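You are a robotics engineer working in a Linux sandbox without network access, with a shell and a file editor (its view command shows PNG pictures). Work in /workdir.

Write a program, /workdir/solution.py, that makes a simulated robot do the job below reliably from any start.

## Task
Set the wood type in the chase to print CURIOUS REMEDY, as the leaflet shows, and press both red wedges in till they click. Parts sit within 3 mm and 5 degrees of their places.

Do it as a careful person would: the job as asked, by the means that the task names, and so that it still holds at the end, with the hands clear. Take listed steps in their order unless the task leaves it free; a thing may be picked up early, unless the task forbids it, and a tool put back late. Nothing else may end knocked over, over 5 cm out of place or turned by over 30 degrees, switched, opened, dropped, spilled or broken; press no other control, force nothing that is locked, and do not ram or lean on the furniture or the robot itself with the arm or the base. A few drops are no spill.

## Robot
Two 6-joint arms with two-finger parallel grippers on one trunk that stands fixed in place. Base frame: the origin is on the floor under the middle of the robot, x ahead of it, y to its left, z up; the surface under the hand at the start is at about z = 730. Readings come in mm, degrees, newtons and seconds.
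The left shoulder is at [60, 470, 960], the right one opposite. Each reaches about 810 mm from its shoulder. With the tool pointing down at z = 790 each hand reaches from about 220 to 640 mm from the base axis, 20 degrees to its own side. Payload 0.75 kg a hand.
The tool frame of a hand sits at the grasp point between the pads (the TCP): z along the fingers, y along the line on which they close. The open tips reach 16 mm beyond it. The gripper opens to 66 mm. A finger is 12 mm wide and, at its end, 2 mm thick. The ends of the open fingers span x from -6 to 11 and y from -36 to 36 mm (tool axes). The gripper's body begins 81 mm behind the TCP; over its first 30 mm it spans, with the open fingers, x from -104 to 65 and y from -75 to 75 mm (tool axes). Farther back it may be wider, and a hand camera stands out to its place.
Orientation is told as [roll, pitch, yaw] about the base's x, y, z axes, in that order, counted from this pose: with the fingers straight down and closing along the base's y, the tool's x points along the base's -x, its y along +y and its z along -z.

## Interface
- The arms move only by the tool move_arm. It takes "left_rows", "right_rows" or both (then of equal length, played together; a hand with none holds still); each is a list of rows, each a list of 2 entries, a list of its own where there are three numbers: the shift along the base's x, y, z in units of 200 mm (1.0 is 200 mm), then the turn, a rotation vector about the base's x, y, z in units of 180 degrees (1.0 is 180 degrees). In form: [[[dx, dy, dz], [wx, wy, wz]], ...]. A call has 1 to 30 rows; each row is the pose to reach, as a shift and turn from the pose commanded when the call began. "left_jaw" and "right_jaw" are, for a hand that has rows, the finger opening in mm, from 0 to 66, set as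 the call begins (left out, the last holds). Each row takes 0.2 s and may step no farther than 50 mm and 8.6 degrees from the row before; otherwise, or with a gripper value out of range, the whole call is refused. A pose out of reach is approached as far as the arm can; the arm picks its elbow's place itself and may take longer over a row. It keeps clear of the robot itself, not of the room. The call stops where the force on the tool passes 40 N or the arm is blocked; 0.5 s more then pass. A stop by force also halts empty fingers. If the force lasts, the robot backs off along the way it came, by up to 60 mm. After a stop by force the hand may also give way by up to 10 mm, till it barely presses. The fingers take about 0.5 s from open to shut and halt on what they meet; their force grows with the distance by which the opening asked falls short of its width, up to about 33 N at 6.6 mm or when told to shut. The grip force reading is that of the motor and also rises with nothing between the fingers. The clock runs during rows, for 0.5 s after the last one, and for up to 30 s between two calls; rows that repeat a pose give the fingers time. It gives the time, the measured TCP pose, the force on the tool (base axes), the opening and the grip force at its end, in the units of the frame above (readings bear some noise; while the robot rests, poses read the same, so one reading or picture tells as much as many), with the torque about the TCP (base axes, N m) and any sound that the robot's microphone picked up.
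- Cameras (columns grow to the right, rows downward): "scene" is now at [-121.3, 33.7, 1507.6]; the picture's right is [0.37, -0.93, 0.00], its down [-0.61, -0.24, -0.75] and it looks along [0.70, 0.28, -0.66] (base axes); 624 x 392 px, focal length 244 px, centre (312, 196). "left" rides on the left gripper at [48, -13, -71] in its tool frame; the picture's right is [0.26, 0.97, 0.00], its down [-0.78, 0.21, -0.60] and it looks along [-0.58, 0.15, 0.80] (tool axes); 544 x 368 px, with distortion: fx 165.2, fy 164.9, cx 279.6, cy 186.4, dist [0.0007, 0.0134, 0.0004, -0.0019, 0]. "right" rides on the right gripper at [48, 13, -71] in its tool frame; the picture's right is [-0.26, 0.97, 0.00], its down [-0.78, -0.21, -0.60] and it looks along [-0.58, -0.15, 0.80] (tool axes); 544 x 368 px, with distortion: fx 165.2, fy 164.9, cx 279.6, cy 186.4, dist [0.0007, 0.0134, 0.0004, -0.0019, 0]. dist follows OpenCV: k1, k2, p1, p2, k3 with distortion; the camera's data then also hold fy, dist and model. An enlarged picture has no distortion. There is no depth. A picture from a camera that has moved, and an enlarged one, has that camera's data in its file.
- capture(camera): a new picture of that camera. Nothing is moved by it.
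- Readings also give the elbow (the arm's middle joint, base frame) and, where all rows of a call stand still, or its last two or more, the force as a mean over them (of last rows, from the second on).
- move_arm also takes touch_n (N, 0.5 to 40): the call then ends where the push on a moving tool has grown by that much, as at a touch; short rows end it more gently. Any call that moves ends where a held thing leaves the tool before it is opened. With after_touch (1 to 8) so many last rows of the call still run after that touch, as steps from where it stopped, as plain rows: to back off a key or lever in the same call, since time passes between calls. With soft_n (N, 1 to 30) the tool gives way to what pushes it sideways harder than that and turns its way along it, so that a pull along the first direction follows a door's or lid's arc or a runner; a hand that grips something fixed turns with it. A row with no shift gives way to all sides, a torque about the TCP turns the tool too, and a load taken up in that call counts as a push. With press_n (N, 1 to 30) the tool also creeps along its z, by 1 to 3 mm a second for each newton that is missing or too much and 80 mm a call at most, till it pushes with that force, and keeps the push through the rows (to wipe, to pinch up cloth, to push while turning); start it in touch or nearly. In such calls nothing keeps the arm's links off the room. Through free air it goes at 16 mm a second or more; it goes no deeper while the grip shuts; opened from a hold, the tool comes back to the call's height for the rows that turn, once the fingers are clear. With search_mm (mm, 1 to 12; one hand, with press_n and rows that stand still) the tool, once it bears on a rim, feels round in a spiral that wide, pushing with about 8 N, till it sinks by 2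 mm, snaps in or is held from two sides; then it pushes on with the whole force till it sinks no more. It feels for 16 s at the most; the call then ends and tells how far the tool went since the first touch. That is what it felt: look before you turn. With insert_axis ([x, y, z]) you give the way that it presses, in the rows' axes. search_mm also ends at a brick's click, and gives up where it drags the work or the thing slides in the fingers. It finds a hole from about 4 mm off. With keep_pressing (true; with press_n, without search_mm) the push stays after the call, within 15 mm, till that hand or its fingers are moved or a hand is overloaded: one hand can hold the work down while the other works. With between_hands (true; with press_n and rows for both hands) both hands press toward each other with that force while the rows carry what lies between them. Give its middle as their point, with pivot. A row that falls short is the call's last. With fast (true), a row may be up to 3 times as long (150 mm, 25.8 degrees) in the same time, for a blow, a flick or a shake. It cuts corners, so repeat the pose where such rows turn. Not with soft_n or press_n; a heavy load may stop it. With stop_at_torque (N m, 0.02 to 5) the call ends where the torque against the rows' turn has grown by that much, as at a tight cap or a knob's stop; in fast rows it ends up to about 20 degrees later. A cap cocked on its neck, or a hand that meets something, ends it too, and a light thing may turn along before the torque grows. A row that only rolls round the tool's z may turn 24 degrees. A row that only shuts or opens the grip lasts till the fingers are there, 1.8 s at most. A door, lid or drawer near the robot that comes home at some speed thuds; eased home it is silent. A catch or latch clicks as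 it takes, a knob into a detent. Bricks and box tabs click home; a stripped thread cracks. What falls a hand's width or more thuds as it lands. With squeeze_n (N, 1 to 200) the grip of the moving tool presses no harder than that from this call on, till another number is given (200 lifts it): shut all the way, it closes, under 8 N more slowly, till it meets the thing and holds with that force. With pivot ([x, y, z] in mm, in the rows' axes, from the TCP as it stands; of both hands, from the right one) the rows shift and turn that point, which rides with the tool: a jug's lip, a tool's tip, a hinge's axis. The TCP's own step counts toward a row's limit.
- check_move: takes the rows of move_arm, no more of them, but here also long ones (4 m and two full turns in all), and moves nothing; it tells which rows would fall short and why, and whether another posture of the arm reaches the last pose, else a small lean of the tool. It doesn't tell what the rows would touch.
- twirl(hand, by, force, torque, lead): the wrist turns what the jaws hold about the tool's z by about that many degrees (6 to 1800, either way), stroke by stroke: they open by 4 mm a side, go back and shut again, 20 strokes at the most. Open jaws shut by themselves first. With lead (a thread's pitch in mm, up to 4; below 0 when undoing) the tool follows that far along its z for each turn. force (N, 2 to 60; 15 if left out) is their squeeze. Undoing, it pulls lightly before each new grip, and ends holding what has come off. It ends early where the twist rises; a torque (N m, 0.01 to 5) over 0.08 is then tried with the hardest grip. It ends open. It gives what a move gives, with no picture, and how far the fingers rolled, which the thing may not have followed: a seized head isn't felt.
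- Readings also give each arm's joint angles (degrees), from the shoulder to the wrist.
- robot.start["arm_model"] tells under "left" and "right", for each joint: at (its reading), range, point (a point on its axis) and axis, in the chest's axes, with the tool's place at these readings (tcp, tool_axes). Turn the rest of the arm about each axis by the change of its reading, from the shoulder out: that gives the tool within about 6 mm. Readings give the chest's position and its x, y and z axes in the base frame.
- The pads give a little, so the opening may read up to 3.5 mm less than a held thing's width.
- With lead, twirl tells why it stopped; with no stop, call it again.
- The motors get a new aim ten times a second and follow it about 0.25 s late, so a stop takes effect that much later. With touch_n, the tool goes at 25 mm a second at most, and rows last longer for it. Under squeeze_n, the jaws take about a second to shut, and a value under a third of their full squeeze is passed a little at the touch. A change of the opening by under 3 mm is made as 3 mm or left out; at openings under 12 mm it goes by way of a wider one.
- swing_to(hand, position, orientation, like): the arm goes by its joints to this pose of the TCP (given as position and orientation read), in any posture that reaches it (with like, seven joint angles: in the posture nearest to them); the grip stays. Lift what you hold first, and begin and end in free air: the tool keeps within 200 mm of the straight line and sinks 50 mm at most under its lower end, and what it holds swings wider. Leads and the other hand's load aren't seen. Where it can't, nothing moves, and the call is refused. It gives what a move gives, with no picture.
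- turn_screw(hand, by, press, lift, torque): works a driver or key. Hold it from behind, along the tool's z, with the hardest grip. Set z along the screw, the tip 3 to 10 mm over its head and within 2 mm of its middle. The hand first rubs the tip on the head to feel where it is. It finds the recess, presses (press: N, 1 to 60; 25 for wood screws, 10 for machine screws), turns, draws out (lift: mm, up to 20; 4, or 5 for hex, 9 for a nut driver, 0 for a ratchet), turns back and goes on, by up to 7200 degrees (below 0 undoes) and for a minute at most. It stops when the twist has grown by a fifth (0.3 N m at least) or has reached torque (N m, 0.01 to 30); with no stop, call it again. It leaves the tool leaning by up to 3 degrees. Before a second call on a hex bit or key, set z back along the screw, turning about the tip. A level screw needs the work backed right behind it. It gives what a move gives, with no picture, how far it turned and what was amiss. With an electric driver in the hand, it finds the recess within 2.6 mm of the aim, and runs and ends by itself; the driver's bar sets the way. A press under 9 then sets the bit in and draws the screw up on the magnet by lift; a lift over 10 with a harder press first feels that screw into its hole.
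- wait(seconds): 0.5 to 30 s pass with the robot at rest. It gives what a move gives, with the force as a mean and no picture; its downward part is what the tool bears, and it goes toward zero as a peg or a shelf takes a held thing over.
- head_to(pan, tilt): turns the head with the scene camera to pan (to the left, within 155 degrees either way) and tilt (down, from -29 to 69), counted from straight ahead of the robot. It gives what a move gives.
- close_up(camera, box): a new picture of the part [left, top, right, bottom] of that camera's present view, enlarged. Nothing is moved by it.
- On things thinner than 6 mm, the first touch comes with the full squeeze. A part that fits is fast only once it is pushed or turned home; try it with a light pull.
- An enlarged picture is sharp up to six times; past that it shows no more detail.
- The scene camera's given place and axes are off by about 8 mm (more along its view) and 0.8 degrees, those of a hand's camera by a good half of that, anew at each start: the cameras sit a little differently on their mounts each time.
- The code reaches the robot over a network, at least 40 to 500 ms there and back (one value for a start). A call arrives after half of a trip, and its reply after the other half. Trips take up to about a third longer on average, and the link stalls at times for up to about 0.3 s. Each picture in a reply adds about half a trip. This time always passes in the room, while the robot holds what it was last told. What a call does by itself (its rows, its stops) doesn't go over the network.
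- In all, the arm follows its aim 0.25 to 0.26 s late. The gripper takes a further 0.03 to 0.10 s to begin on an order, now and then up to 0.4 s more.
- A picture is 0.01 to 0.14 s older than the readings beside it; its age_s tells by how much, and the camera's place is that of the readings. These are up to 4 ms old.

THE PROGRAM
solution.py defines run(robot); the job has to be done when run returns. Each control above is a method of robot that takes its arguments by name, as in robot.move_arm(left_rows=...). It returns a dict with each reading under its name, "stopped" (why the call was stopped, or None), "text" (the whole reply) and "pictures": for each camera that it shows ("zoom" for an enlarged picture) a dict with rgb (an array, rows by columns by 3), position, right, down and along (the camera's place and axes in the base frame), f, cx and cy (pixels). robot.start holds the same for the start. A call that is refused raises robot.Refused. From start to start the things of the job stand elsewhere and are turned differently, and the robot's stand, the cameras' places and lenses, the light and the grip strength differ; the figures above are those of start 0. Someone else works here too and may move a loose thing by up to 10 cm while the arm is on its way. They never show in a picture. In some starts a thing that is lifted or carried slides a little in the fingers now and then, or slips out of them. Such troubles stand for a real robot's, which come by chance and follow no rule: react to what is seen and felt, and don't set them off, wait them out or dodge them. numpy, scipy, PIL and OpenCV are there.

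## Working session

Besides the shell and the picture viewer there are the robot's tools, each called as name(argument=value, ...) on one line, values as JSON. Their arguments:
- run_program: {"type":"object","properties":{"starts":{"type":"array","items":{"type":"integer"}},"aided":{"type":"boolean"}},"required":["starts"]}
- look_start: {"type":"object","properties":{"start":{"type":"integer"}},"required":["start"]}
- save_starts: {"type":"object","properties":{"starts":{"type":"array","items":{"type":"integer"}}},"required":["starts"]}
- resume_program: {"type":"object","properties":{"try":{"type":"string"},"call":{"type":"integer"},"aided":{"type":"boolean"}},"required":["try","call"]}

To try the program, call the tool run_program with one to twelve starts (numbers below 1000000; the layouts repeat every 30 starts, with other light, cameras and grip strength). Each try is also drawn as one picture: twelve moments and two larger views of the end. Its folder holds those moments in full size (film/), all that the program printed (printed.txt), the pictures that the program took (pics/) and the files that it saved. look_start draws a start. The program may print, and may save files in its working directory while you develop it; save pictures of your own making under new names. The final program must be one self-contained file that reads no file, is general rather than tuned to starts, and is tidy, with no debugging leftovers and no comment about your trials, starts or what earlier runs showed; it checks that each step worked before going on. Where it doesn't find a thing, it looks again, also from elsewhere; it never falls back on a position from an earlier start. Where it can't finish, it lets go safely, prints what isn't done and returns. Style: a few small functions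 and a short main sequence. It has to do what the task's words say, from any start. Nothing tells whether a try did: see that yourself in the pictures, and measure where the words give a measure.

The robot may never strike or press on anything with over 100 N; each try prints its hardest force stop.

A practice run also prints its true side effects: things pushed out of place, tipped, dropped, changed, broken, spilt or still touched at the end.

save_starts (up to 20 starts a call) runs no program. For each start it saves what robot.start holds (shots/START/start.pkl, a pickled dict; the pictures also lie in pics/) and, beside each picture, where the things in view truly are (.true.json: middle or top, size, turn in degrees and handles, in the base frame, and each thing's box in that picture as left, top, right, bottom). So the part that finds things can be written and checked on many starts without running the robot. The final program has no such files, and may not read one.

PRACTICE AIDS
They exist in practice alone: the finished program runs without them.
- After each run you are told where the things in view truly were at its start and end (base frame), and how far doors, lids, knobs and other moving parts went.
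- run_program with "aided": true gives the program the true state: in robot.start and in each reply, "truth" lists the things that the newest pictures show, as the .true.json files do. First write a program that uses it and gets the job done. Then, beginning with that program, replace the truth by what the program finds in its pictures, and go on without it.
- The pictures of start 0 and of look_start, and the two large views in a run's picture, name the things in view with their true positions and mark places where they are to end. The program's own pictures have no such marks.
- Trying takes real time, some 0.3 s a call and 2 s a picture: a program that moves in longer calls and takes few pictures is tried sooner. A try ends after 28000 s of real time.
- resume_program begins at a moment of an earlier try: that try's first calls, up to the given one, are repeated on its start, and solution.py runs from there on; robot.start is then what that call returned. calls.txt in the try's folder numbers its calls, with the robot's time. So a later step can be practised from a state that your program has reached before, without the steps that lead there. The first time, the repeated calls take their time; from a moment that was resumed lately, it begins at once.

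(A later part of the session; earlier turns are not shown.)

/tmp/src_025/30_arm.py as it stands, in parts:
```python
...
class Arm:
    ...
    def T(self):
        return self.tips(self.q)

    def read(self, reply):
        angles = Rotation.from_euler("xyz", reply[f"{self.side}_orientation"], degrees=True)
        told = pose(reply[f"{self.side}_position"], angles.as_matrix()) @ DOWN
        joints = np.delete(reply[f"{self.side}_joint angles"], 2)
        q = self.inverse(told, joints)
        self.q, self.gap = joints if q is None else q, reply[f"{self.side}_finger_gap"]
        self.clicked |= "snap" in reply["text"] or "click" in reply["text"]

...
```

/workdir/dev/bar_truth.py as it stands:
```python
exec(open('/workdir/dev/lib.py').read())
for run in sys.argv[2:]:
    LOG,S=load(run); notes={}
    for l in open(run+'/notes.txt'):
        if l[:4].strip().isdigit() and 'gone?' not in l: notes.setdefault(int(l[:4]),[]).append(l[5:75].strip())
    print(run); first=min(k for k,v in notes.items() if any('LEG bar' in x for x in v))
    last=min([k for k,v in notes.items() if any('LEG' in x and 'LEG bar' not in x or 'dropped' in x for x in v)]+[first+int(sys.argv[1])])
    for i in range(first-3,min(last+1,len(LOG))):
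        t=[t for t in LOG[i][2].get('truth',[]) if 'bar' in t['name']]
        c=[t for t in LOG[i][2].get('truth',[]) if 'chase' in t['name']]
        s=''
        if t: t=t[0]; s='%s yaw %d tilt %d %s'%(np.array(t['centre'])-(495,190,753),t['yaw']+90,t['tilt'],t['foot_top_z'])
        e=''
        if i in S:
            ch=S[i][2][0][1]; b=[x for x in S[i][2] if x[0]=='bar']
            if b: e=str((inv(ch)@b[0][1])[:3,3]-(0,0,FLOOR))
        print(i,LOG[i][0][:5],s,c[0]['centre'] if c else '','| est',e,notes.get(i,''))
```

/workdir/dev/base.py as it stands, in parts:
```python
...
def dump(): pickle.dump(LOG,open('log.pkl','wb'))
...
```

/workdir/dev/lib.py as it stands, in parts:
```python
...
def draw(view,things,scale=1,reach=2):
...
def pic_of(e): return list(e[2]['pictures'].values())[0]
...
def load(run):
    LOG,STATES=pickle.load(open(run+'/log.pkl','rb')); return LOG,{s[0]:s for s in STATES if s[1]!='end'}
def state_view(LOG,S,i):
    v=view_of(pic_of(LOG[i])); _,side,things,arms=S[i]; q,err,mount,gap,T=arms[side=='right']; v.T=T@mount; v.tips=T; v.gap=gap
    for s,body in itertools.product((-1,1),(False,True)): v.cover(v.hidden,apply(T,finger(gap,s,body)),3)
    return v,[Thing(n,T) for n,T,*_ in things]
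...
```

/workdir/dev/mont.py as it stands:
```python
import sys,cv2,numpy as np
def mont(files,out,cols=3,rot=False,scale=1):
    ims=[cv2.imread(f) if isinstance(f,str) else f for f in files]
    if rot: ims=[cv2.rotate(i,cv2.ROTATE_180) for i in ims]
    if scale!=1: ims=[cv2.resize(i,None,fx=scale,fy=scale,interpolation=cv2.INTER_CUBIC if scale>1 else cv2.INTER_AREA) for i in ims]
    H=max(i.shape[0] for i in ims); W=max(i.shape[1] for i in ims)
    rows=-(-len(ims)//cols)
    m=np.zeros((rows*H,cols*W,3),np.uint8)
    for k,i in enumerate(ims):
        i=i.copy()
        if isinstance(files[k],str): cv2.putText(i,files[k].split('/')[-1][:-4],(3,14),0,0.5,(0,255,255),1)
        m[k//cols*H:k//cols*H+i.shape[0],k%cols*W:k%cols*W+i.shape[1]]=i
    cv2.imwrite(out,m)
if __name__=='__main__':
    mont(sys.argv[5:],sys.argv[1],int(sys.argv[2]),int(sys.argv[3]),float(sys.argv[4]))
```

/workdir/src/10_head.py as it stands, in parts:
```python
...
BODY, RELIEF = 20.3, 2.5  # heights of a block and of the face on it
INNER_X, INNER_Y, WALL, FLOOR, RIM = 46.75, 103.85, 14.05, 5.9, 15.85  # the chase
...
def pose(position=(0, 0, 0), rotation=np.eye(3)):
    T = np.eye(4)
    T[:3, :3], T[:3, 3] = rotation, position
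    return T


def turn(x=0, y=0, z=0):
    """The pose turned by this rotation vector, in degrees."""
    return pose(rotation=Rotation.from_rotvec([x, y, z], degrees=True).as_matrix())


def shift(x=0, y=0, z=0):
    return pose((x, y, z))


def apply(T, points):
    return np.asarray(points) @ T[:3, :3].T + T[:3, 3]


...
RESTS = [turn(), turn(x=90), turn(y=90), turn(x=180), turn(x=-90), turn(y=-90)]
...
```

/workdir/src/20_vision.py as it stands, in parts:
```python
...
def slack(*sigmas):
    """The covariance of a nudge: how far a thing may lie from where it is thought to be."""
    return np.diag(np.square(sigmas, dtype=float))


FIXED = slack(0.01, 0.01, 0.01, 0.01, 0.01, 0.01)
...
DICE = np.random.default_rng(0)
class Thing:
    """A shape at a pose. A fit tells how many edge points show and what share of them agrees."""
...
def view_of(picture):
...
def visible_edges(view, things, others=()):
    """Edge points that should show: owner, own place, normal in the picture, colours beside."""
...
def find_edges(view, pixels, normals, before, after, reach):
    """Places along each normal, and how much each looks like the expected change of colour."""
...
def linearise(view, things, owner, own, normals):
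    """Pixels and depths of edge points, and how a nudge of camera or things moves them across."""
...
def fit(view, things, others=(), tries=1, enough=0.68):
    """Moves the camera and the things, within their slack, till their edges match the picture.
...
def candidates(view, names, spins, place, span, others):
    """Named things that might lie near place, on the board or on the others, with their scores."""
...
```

```bash
cd /workdir && cat > /tmp/a.py <<'E'
exec(open('/workdir/dev/lib.py').read())
ims=[]
for run,i in (('runs/026_start45',78),('runs/026_start45',43),('runs/025_start44',None),('runs/025_start50',None)):
    LOG,S=load(run)
    if i is None: i=[int(l[:4]) for l in open(run+'/notes.txt') if ' left [' in l][0]
    v,th=state_view(LOG,S,i); ch=th[0]; bar=[t for t in th if t.name=='bar'][0]; bar.T=ch.T@shift(z=FLOOR)
    ims.append(draw(v,[ch,bar],1.3))
mont(ims,'/tmp/o.png',2)
E
python3 /tmp/a.py
```

```text
(no output)
```

View /tmp/o.png

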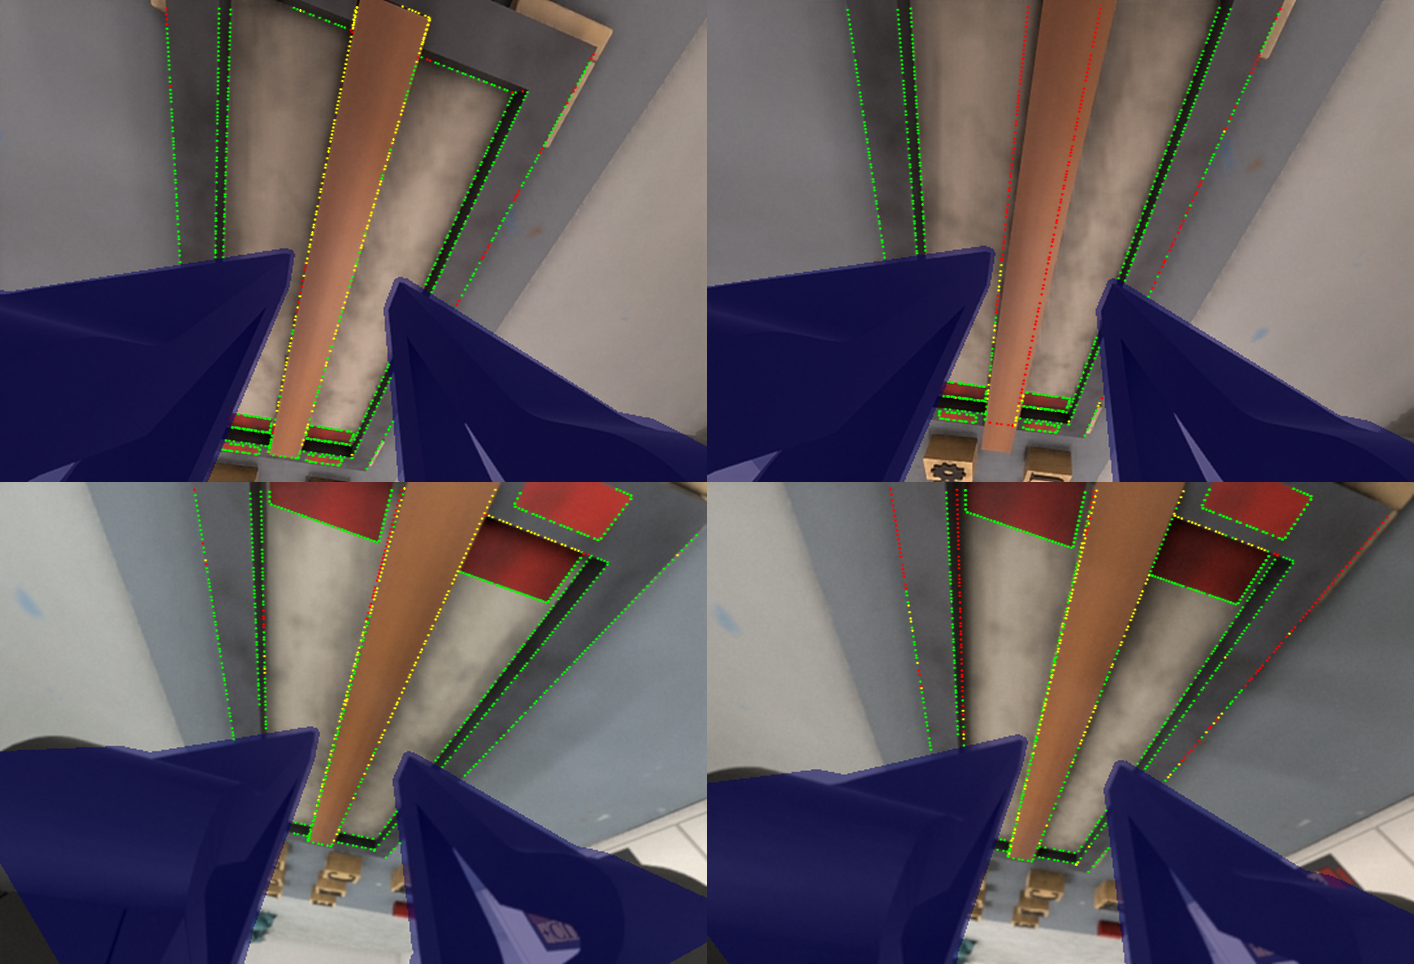

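```bash
cd /workdir && cat > /tmp/a.py <<'E'
exec(open('/workdir/dev/lib.py').read())
cases=[('runs/026_start45',78),('runs/026_start45',88)]+[(r,None) for r in sorted(glob.glob('runs/025_*'))]
for run,i in cases:
    LOG,S=load(run)
    if i is None: i=[int(l[:4]) for l in open(run+'/notes.txt') if ' left [' in l][0]
    v,th=state_view(LOG,S,i); ch=th[0]; bar=[t for t in th if t.name=='bar'][0]; bar.T=ch.T@shift(z=FLOOR)
    ch.slack=FIXED; v.slack=slack(1,1,1,1,1,1); fit(v,[ch],[bar])
    owner,own,px,n,a,b=visible_edges(v,[bar],[ch])
    pl,sc=find_edges(v,px,n,a,b,4); k=np.arange(len(px)),(sc/(1+pl**2/4)).argmax(1); off,ok=pl[k],sc[k]>0
    sl=linearise(v,[bar],owner,own,n)[2]
    out=[]
    for s in (-1,1):
      for z in (12,0):
        for lo,hi in ((-109,-30),(30,109)):
            m=ok&(abs(own[:,0]-10*s)<.01)&(abs(own[:,2]-z)<.01)&(own[:,1]>lo)&(own[:,1]<hi)
            out.append(np.median(off[m]/sl[m,6]) if m.sum()>5 else np.nan)
    print(run[-12:],np.array(out),(inv(ch.T)@v.T)[:3,3])
E
python3 /tmp/a.py
```

```text
/026_start45 [-0.41 -0.52   nan   nan  0.41  0.58   nan   nan] [  6.87 -80.97 135.25]
/026_start45 [-0.43 -0.55   nan   nan  0.41  0.63   nan   nan] [  6.72 -82.5  135.33]
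/025_start44 [0.06 0.28 0.79 0.77 0.58 0.48  nan  nan] [-15.77 124.71 119.29]
/025_start45 [-0.43 -0.39 -0.42 -0.44 -0.29 -0.34   nan   nan] [-10.04 114.48 109.09]
/025_start46 [-0.33 -0.38   nan   nan -0.29 -0.37   nan   nan] [ -7.68 118.96 115.83]
/025_start47 [0.36 0.29 0.57 0.46 0.48 0.45  nan  nan] [-11.07 121.71 110.16]
/025_start48 [-0.33 -0.36 -0.07 -0.16  0.02 -0.16   nan   nan] [-12.07 126.79 122.42]
/025_start49 [-0.37 -0.42   nan   nan -0.33 -0.35   nan   nan] [ -8.23 120.9  112.49]
/025_start50 [-0.72 -0.54 -0.05 -0.09  0.14  0.35   nan   nan] [-14.65 118.06 123.6 ]
/025_start51 [-0.23  0.15  0.32  0.64  0.33  0.36   nan   nan] [-14.53 125.83 110.39]
/025_start52 [0.18 0.23 0.56 0.5  0.52 0.45  nan  nan] [-12.32 115.9  122.69]
/025_start53 [-0.58 -0.56 -0.41 -0.36 -0.21 -0.3    nan   nan] [-12.78  86.85 141.02]
/025_start54 [0.18 0.33 0.68 0.7  0.57 0.45  nan  nan] [-12.35 117.85 106.51]
/025_start55 [-0.19 -0.29  0.4   0.1   0.19 -0.14   nan   nan] [-14.5  120.76 113.51]
```

```bash
cd /workdir && for r in runs/025_* runs/026_*; do echo "$r: $(awk '/LEG bar/{f=1} /LEG star/{f=0} /dropped/{f=0} f' $r/notes.txt | grep -E 'down \[|near|home' | head -3| cut -c5-70 | tr '\n' '|')"; done; python3 dev/bar_truth.py 14 runs/026_start4{4,6,7} runs/026_start52 | grep -E "near|home|grip|runs" | cut -c1-160
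```

```text
runs/025_start44:  down [ 2.9  0.8  2.8  0.3 -1.2  0.2]| near [  3.4  -2.5  18.9   1.1 -19.1  -0.6]| home [-1.1  2.1  1.   0.2  0.4 -0.2]|
runs/025_start45:  down [-1.5 -0.5 -1.5  0.3  0.8 -0. ]| near [  4.8  -2.3  20.5   1.1 -19.6  -0.5]| home [-1.2  1.4  0.   0.2  0.1 -1. ]|
runs/025_start46:  down [-0.9 -0.2 -0.4  0.1  0.  -0.1]| near [  3.4  -3.2  19.2   1.2 -19.4  -0.6]| home [-1.1  1.6 -0.7  0.1 -0.1 -0.9]|
runs/025_start47:  down [-1.8  0.9 -1.6  0.6  0.9 -0.4]| near [  3.2  -1.5  18.6   1.8 -18.8   0.1]| home [-1.6  1.7 -0.9  0.7 -0.5 -1. ]|
runs/025_start48:  down [-0.7  0.8 -0.3  0.3  0.2  0.1]| near [  5.1  -2.3  20.5   1.3 -19.2  -0.7]| home [-1.8  1.1 -0.6  0.5  0.3 -0.7]|
runs/025_start49:  down [ 0.   1.1 -1.1  0.6  0.4 -0.2]| near [  3.4  -1.3  18.6   1.7 -18.8  -0.2]| home [-1.   1.8 -0.3  0.8 -0.4 -0.8]|
runs/025_start50:  down [ 0.6  0.9  0.4  0.4  0.  -0.2]| near [  3.5  -2.6  20.2   0.7 -19.2  -0.3]| home [-1.4  1.8 -0.9  0.4 -0.2 -0.7]|
runs/025_start51:  down [-1.   1.1 -0.7  0.7  0.6  0.1]| near [  5.1  -2.9  20.    1.2 -19.8  -0.4]| home [-0.8  1.1  0.3  0.1  0.6 -0.5]|
runs/025_start52:  down [-0.7  0.4 -1.5  0.5 -0.1 -0.7]| near [  4.4  -2.7  20.1   1.3 -19.3   0. ]| home [-1.2  2.1 -0.4  0.4 -0.2 -0.5]|
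runs/025_start53:  down [-1.6 -0.5 -0.1  0.1  0.6 -0.1]| down [-0.5  0.2 -0.6 -0.   0.1 -0.3]| down [-0.6  0.2 -0.6  0.3  0.4 -0.2]|
runs/025_start54:  down [ 0.5  0.7 -0.7  0.6 -0.3  0.4]| near [  2.7  -1.6  18.8   1.6 -19.1  -0.8]| home [-1.8  1.  -0.7  0.1  0.1 -1. ]|
runs/025_start55:  down [ 1.   0.8  1.2  0.4 -0.1  0.1]| near [  4.5  -1.5  19.9   1.4 -19.6  -0.6]| home [-1.9  2.  -0.2  0.2 -0.  -1.4]|
runs/026_start44:  down [-0.7  1.7 -1.5  0.2  0.5 -0.2]| near [  4.5  -3.3  20.7   1.  -19.5  -0.8]| home [-0.9  1.7  1.   0.1 -0.3 -0.6]|
runs/026_start45:  down [-0.9 -0.  -1.4  0.6 -0.  -0.1]| near [  4.5  -1.7  19.6   0.8 -19.3   0.1]| home [-2.   4.6  2.8  0.2 -0.  -0.6]|
runs/026_start46:  down [ 0.9  0.6  0.5  0.4 -0.5  0.1]| near [  4.   -2.7  19.9   1.  -18.9  -0.4]| home [-0.1  1.4 -0.4  0.5  0.  -0.5]|
runs/026_start47:  down [ 0.6  1.7 -0.3  0.3 -0.  -0. ]| near [  5.   -1.7  19.7   1.6 -19.1   0.4]| home [-1.3  1.4 -0.3  0.3 -0.3 -1.1]|
runs/026_start49:  down [ 1.8 -0.4  0.9  0.1 -0.7 -0.1]| near [  4.4  -2.8  19.8   1.  -19.8  -0.5]| home [-0.6  4.4  5.5  0.1  0.  -1. ]|
runs/026_start52:  down [ 0.9  1.9  1.1  0.6  0.5 -0. ]| near [  5.3  -2.3  21.1   0.8 -19.2   0.1]| home [-1.8  1.9 -0.2  0.4 -0.3 -1.4]|
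runs/026_start44
28 close [ 5. -4. 40.] yaw 0 tilt 11 [784.0, 802.0]  | est [ 5.38 -2.08 39.77] ['grip [ 0.2  0.6 -0.2  0.2  0.2 -0.3] 0.52']
29 move_ [ 4. -4. 19.] yaw 0 tilt 11 [762.0, 781.0]  | est  ['near [  4.5  -3.3  20.7   1.  -19.5  -0.8]']
30 move_ [0. 1. 0.] yaw 0 tilt 0 [747.0, 759.0]  | est  ['home [-0.9  1.7  1.   0.1 -0.3 -0.6]']
runs/026_start46
27 close [ 1. -2. 40.] yaw 0 tilt 11 [783.0, 802.0]  | est [ 3.12 -1.99 40.16] ['grip [ 0.   0.5 -1.   0.2  0.  -0.4] 0.89']
29 move_ [ 2. -3. 20.] yaw 0 tilt 11 [764.0, 782.0]  | est  ['near [  4.   -2.7  19.9   1.  -18.9  -0.4]']
30 move_ [-1.  1.  0.] yaw 0 tilt 0 [747.0, 759.0]  | est  ['home [-0.1  1.4 -0.4  0.5  0.  -0.5]']
runs/026_start47
27 close [ 5. -5. 40.] yaw -1 tilt 11 [784.0, 802.0]  | est [ 5.62 -4.18 40.09] ['grip [ 0.2 -0.   0.1 -0.1  0.1  0.5] 0.54']
29 move_ [ 4. -2. 19.] yaw 0 tilt 11 [763.0, 782.0]  | est  ['near [  5.   -1.7  19.7   1.6 -19.1   0.4]']
30 move_ [0. 1. 0.] yaw 0 tilt 1 [747.0, 759.0]  | est  ['home [-1.3  1.4 -0.3  0.3 -0.3 -1.1]']
runs/026_start52
27 close [ 6. -7. 42.] yaw 0 tilt 11 [786.0, 804.0]  | est [ 5.82 -3.18 40.39] ['grip [-0.2  0.5 -1.  -0.1  4.  -0.1] 0.84']
29 move_ [ 4. -3. 21.] yaw 0 tilt 9 [765.0, 782.0]  | est  ['near [  5.3  -2.3  21.1   0.8 -19.2   0.1]']
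30 move_ [-1.  1.  0.] yaw 0 tilt 1 [747.0, 759.0]  | est  ['home [-1.8  1.9 -0.2  0.4 -0.3 -1.4]']
```

```bash
cd /workdir && cat > /tmp/a.py <<'E'
exec(open('/workdir/dev/lib.py').read())
ims=[]
for s in (44,45,46,47,52):
    run='runs/026_start%d'%s; LOG,S=load(run)
    p=pic_of(LOG[-2]); im=p['rgb'][:,:,::-1]; h,w=im.shape[:2]; ims.append(cv2.resize(im[h//2-95:h//2+85,w//2-190:w//2+190],None,fx=1.7,fy=1.7,interpolation=cv2.INTER_CUBIC))
    print(s,[(t['name'].split()[-2] if 'letter' in t['name'] else t['name'].split()[0],t['tilt']) for t in LOG[-1][2]['truth'] if 'block' in t['name'] and 70<t['centre'][1]<310])
mont(ims,'/tmp/o.png',2)
E
python3 /tmp/a.py
```

```text
44 [('star', 28), ('c', 87), ('i', 19), ('u', 27), ('r', 18), ('d', 21), ('cog', 22)]
45 [('star', 90), ('c', 21), ('u', 90), ('r', 67), ('e', 90), ('d', 90), ('cog', 24)]
46 [('star', 90), ('c', 90), ('i', 90), ('u', 35), ('r', 90), ('e', 23), ('d', 90)]
47 [('star', 90), ('c', 26), ('u', 25), ('i', 90), ('o', 27), ('u', 0), ('d', 90)]
52 [('star', 22), ('c', 24), ('u', 24), ('o', 24), ('r', 20), ('d', 25), ('cog', 21)]
```

View /tmp/o.png

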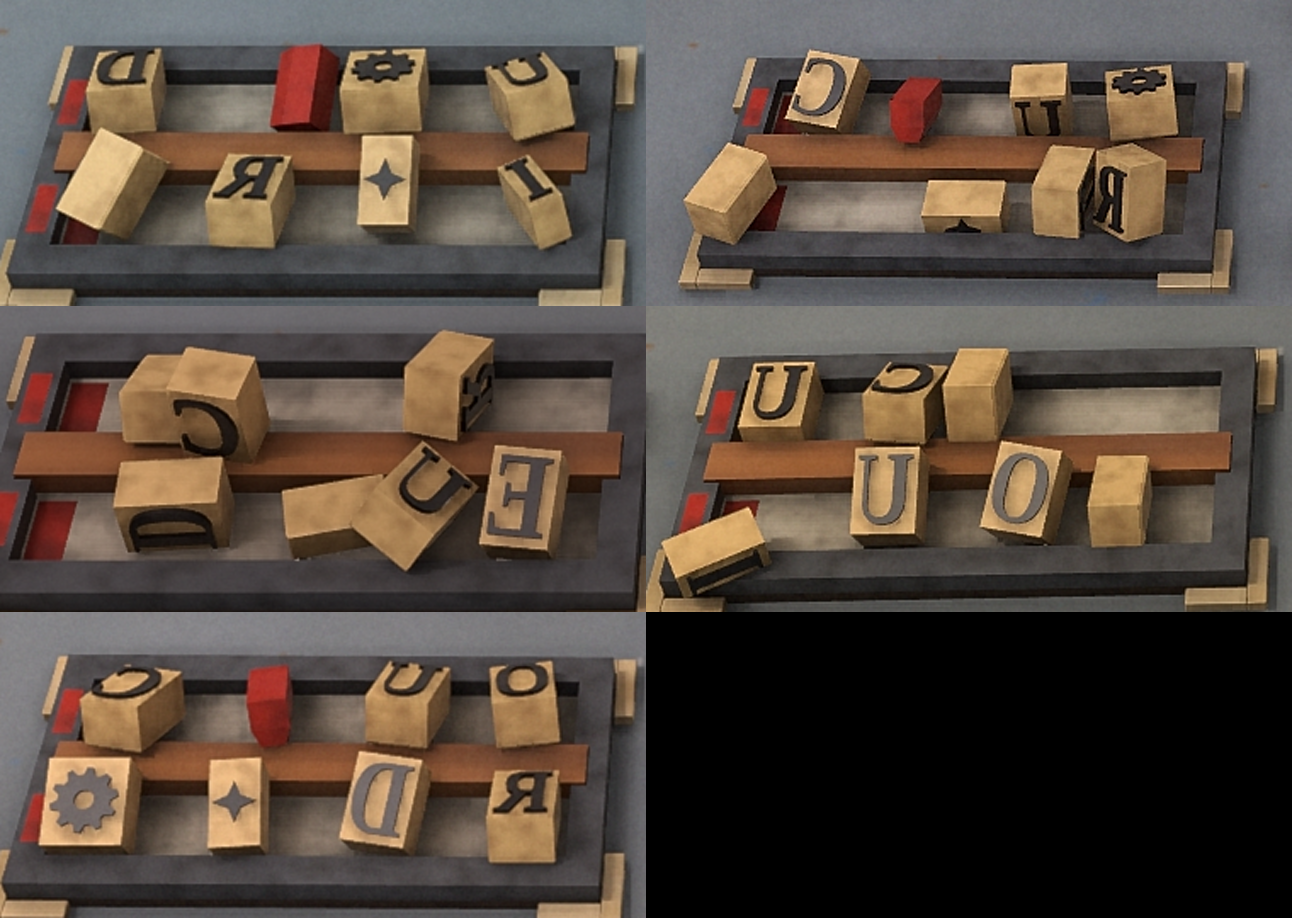

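```bash
cd /workdir && cat > dev/tilted.py <<'E'
exec(open('/workdir/dev/lib.py').read())
def scenes():
    for s in (44,45,46,47,52):
        run='runs/026_start%d'%s; LOG,S=load(run); dropped,headT=pickle.load(open(run+'/dropped.pkl','rb'))
        st=[x for x in S.values() if x[1]=='head'][-1]
        things=[Thing(n,T) for n,T,*_ in st[2] if n in('chase','bar')]
        view=view_of(pic_of(LOG[-2])); view.T=headT
        off=things[0].T[:3,3]-(495,190,741); cases=[]
        for t in LOG[-1][2]['truth']:
            if ('block' in t['name'] or 'wedge' in t['name']) and 70<t['centre'][1]<310:
                w=t['name'].split(); name=w[1].upper() if w[0]=='letter' else w[1] if w[0]=='red' else w[0]
                cases.append((name,np.array(t['centre'])+off,t['tilt'],t['yaw']))
        yield s,view,things,cases
def seen_place(view,c,level):
    e=view.T[:3,3]; p=e+(c-e)*(level+12-e[2])/(c[2]-e[2]); return np.r_[p[:2],level]
def verdict(t,c,tilt,yaw):
    mid=apply(t.T,(0,0,(t.shape.size[2]+RELIEF*bool(t.shape.loops))/2))
    tl=np.degrees(np.arccos(t.T[2,2].clip(-1,1))); dy=(np.degrees(np.arctan2(-t.T[1,1],-t.T[0,1]))-yaw+90)%180-90
    return mid-c,tl-tilt,dy
E
cat > /tmp/a.py <<'E'
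exec(open('/workdir/dev/tilted.py').read())
part=int(sys.argv[1]); out=[]; k=0
for s,view,things,cases in scenes():
    for name,c,tilt,yaw in cases:
        k+=1
        if k%2!=part: continue
        spins=RESTS[:4]+[pose(rotation=R) for R in Rotation.random(40,DICE).as_matrix()]
        t0=time.time(); cs=sorted(candidates(view,[name],spins,seen_place(view,c,things[0].T[2,3]),10,things),key=lambda p:-p[0])
        d,dt,dy=verdict(cs[0][1],c,tilt,yaw)
        good=[i for i,(sc,t) in enumerate(cs) if norm(verdict(t,c,tilt,yaw)[0])<5 and abs(verdict(t,c,tilt,yaw)[1])<9]
        print(s,name,tilt,'best %.2f'%cs[0][0],d,'%.0f %.0f'%(dt,dy),'good',good[:3],['%.2f'%cs[i][0] for i in good[:1]],'%.0fs'%(time.time()-t0),flush=True)
        out.append((s,name,c,tilt,yaw,[(sc,t.T,t.agrees) for sc,t in cs]))
pickle.dump(out,open('/tmp/c%d.pkl'%part,'wb'))
E
export OMP_NUM_THREADS=1; (timeout 560 python3 /tmp/a.py 0 > /tmp/l0 &  timeout 560 python3 /tmp/a.py 1 > /tmp/l1; wait); cat /tmp/l0 /tmp/l1 | sort
```

```text
44 C 87 best 0.93 [-5.15  3.2   2.14] -6 40 good [] [] 19s
44 D 21 best 0.68 [-3.67 -9.47  4.34] 73 -85 good [6, 7] ['0.55'] 20s
44 I 19 best 0.82 [-6.29 -5.41  1.69] 49 -53 good [] [] 14s
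44 R 18 best 1.01 [0.53 0.1  0.86] -0 -1 good [0, 4] ['1.01'] 19s
44 U 27 best 0.81 [-16.59 -10.62   8.07] 59 51 good [] [] 19s
44 cog 22 best 0.93 [ 0.35 -0.42  0.67] -0 -0 good [0, 1, 2] ['0.93'] 19s
44 star 28 best 0.91 [-4.37  0.48  3.54] -7 4 good [1, 2, 4] ['0.90'] 15s
45 C 21 best 0.68 [-17.24   5.69  12.77] 34 8 good [] [] 19s
45 D 90 best 0.96 [-1.44 -0.76  1.2 ] 1 -2 good [0, 1, 2] ['0.96'] 17s
45 E 90 best 1.06 [0.51 0.56 0.46] -2 -33 good [0, 1, 2] ['1.06'] 18s
45 R 67 best 0.74 [-1.49 -6.17 -1.37] 35 -25 good [12, 15, 19] ['0.60'] 20s
45 U 90 best 1.12 [-1.18 -0.16  0.75] 1 -1 good [0, 1, 5] ['1.12'] 19s
45 cog 24 best 0.95 [-0.14 -0.54 -0.31] -1 -1 good [0, 4] ['0.95'] 18s
45 star 90 best 1.26 [-0.96  0.31  0.95] 1 5 good [0, 1, 2] ['1.26'] 15s
46 C 90 best 1.12 [ 0.   -0.46  0.15] 1 0 good [0, 1, 2] ['1.12'] 18s
46 D 90 best 1.22 [-0.45 -0.57  0.55] 1 20 good [0, 1, 2] ['1.22'] 18s
46 E 23 best 0.82 [-1.35 -0.86  0.64] 133 -1 good [] [] 17s
46 I 90 best 0.94 [-9.78  0.43  9.  ] 11 -44 good [5, 6] ['0.86'] 13s
46 R 90 best 1.06 [-1.24 -1.38  1.52] 1 -2 good [0, 1, 14] ['1.06'] 17s
46 U 35 best 0.84 [-0.19 -0.57  0.56] -0 -0 good [0, 1, 2] ['0.84'] 18s
46 star 90 best 0.71 [  8.72 -12.09  -5.11] 84 -9 good [] [] 14s
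47 C 26 best 0.78 [ 0.4   0.91 -1.22] 4 4 good [0, 11] ['0.78'] 17s
47 D 90 best 0.86 [ 5.4  -8.46  3.13] 2 0 good [4, 6, 8] ['0.81'] 17s
47 I 90 best 1.31 [-1.54 -1.82  0.76] 1 -49 good [0, 1] ['1.31'] 13s
47 O 27 best 0.90 [ 0.74 -1.03 -0.58] 127 1 good [] [] 16s
47 U 0 best 1.14 [-0.62  0.28 -0.48] 1 1 good [0, 1] ['1.14'] 17s
47 U 25 best 0.78 [-2.62 -0.83  0.15] 134 2 good [] [] 18s
47 star 90 best 0.90 [-1.49  2.79 -1.22] -14 76 good [1, 5] ['0.90'] 14s
52 C 24 best 0.51 [ 2.55 -1.59  1.01] 58 69 good [] [] 18s
52 D 25 best 0.87 [-0.27 -0.19  0.34] 129 -0 good [] [] 18s
52 O 24 best 0.87 [-15.01  -2.56   9.44] 138 -1 good [] [] 15s
52 R 20 best 0.98 [-0.43 -0.48  0.49] -1 0 good [0, 1, 8] ['0.98'] 17s
52 U 24 best 1.02 [-1.81 -0.85  2.2 ] -0 -0 good [0, 1] ['1.02'] 17s
52 cog 21 best 1.10 [ 0.68 -0.54 -0.59] 136 -0 good [] [] 18s
52 star 22 best 1.01 [-0.14  0.01  1.48] 2 -2 good [0] ['1.01'] 14s
```

```bash
cd /workdir && cat > /tmp/a.py <<'E'
exec(open('/workdir/dev/tilted.py').read())
part=int(sys.argv[1]); out=[]; k=0
K=float(sys.argv[2])
def hues(image): return (np.log(image + 20) @ (np.eye(3)-K/3)).astype(np.float32)
for s,view,things,cases in scenes():
    for name,c,tilt,yaw in cases:
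        k+=1
        if k%2!=part: continue
        spins=RESTS[:4]+[turn(23*np.cos(a),23*np.sin(a))@r for r in RESTS[:4] for a in np.arange(4)*np.pi/2]
        t0=time.time(); cs=sorted(candidates(view,[name],spins,seen_place(view,c,things[0].T[2,3]),10,things),key=lambda p:-p[0])
        d,dt,dy=verdict(cs[0][1],c,tilt,yaw)
        good=[i for i,(sc,t) in enumerate(cs) if norm(verdict(t,c,tilt,yaw)[0])<5 and abs(verdict(t,c,tilt,yaw)[1])<9]
        print(s,name,tilt,'best %.2f %.2f'%(cs[0][0],cs[0][1].agrees),d,'%.0f %.0f'%(dt,dy),'good',good[:3],['%.2f'%cs[i][0] for i in good[:1]],'%.0fs'%(time.time()-t0),flush=True)
        out.append((s,name,c,tilt,yaw,[(sc,t.T,t.agrees) for sc,t in cs]))
pickle.dump(out,open('/tmp/c%d.pkl'%part,'wb'))
E
export OMP_NUM_THREADS=1; (timeout 560 python3 /tmp/a.py 0 0.92 > /tmp/l0 &  timeout 560 python3 /tmp/a.py 1 0.92 > /tmp/l1; wait); cat /tmp/l0 /tmp/l1 | sort
```

```text
44 C 87 best 0.92 0.46 [-2.38 -0.09 -2.02] 73 88 good [] [] 8s
44 D 21 best 0.93 0.47 [-1.65 -0.89  1.86] 5 1 good [0, 1, 2] ['0.93'] 9s
44 I 19 best 0.84 0.23 [-11.   -11.75   9.17] 135 -35 good [] [] 6s
44 R 18 best 1.10 0.65 [0.37 0.07 1.05] -0 -1 good [0, 1, 2] ['1.10'] 9s
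44 U 27 best 0.81 0.35 [ 1.29  0.27 -1.11] -1 2 good [0, 1, 5] ['0.81'] 8s
44 cog 22 best 1.00 0.59 [ 0.28 -0.38  0.77] -0 -0 good [0, 1, 2] ['1.00'] 8s
44 star 28 best 0.99 0.51 [-0.31 -0.51  1.51] 1 -2 good [0, 1] ['0.99'] 6s
45 C 21 best 0.70 0.46 [ 3.59 -5.89  5.52] 47 -1 good [] [] 9s
45 D 90 best 0.94 0.66 [-0.99 -0.75  0.69] 1 -2 good [0, 1, 3] ['0.94'] 9s
45 E 90 best 1.12 0.54 [0.62 0.61 0.32] -2 -31 good [0, 1] ['1.12'] 9s
45 R 67 best 0.81 0.46 [ 0.86 -6.11 -1.35] 32 -29 good [] [] 9s
45 U 90 best 0.99 0.73 [3.12 0.57 1.78] -12 -0 good [] [] 9s
45 cog 24 best 1.09 0.71 [-0.12 -0.4  -0.29] -1 -0 good [0, 1, 2] ['1.09'] 8s
45 star 90 best 1.20 0.68 [-1.41 -1.13  4.16] 24 0 good [] [] 7s
46 C 90 best 0.69 0.21 [ 20.64   4.58 -16.07] -5 -68 good [] [] 8s
46 D 90 best 1.14 0.81 [-0.43 -0.54  0.54] 1 18 good [0, 1, 2] ['1.14'] 9s
46 E 23 best 1.00 0.66 [-1.   -0.24  1.27] 1 0 good [0, 1] ['1.00'] 8s
46 I 90 best 0.85 0.53 [-9.39  0.73  8.48] 11 -43 good [4] ['0.74'] 6s
46 R 90 best 1.15 0.67 [-1.01 -1.33  1.25] 1 -2 good [0, 1, 9] ['1.15'] 8s
46 U 35 best 0.70 0.15 [-11.23   8.38   2.55] 80 80 good [] [] 8s
46 star 90 best 0.58 0.15 [ 4.57 -4.66 -0.27] -4 -62 good [] [] 7s
47 C 26 best 0.82 0.53 [ 0.49  0.97 -1.4 ] 4 4 good [0, 1, 3] ['0.82'] 9s
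47 D 90 best 0.87 0.50 [-0.68 -2.12  0.22] -2 5 good [0, 4, 7] ['0.87'] 9s
47 I 90 best 1.28 0.89 [-1.82 -2.    1.09] 1 -52 good [0, 1, 2] ['1.28'] 6s
47 O 27 best 1.14 0.80 [ 0.51 -0.66  0.77] -0 1 good [0, 1] ['1.14'] 7s
47 U 0 best 1.09 0.86 [-0.7   0.21 -0.42] 1 1 good [0, 2] ['1.09'] 9s
47 U 25 best 1.15 0.76 [-1.25 -0.59  1.01] 0 1 good [0, 9] ['1.15'] 8s
47 star 90 best 0.91 0.37 [-2.85 -3.94  2.69] 0 -5 good [] [] 6s
52 C 24 best 1.10 0.66 [ 0.96  0.16 -0.26] -1 -1 good [0, 1, 9] ['1.10'] 9s
52 D 25 best 1.18 0.80 [-0.03  0.28  0.87] 2 0 good [0, 1, 2] ['1.18'] 9s
52 O 24 best 1.05 0.61 [ 1.12  0.11 -0.6 ] -2 1 good [0, 1] ['1.05'] 7s
52 R 20 best 1.01 0.61 [-0.28 -0.5   0.32] -1 0 good [0, 1, 6] ['1.01'] 9s
52 U 24 best 1.10 0.64 [ 0.6  -0.27 -0.47] -1 -0 good [0, 1, 2] ['1.10'] 8s
52 cog 21 best 0.81 0.39 [-8.99 -2.23 10.54] -1 -30 good [] [] 9s
52 star 22 best 0.90 0.59 [0.31 0.42 0.87] 2 -1 good [0, 1] ['0.90'] 7s
```

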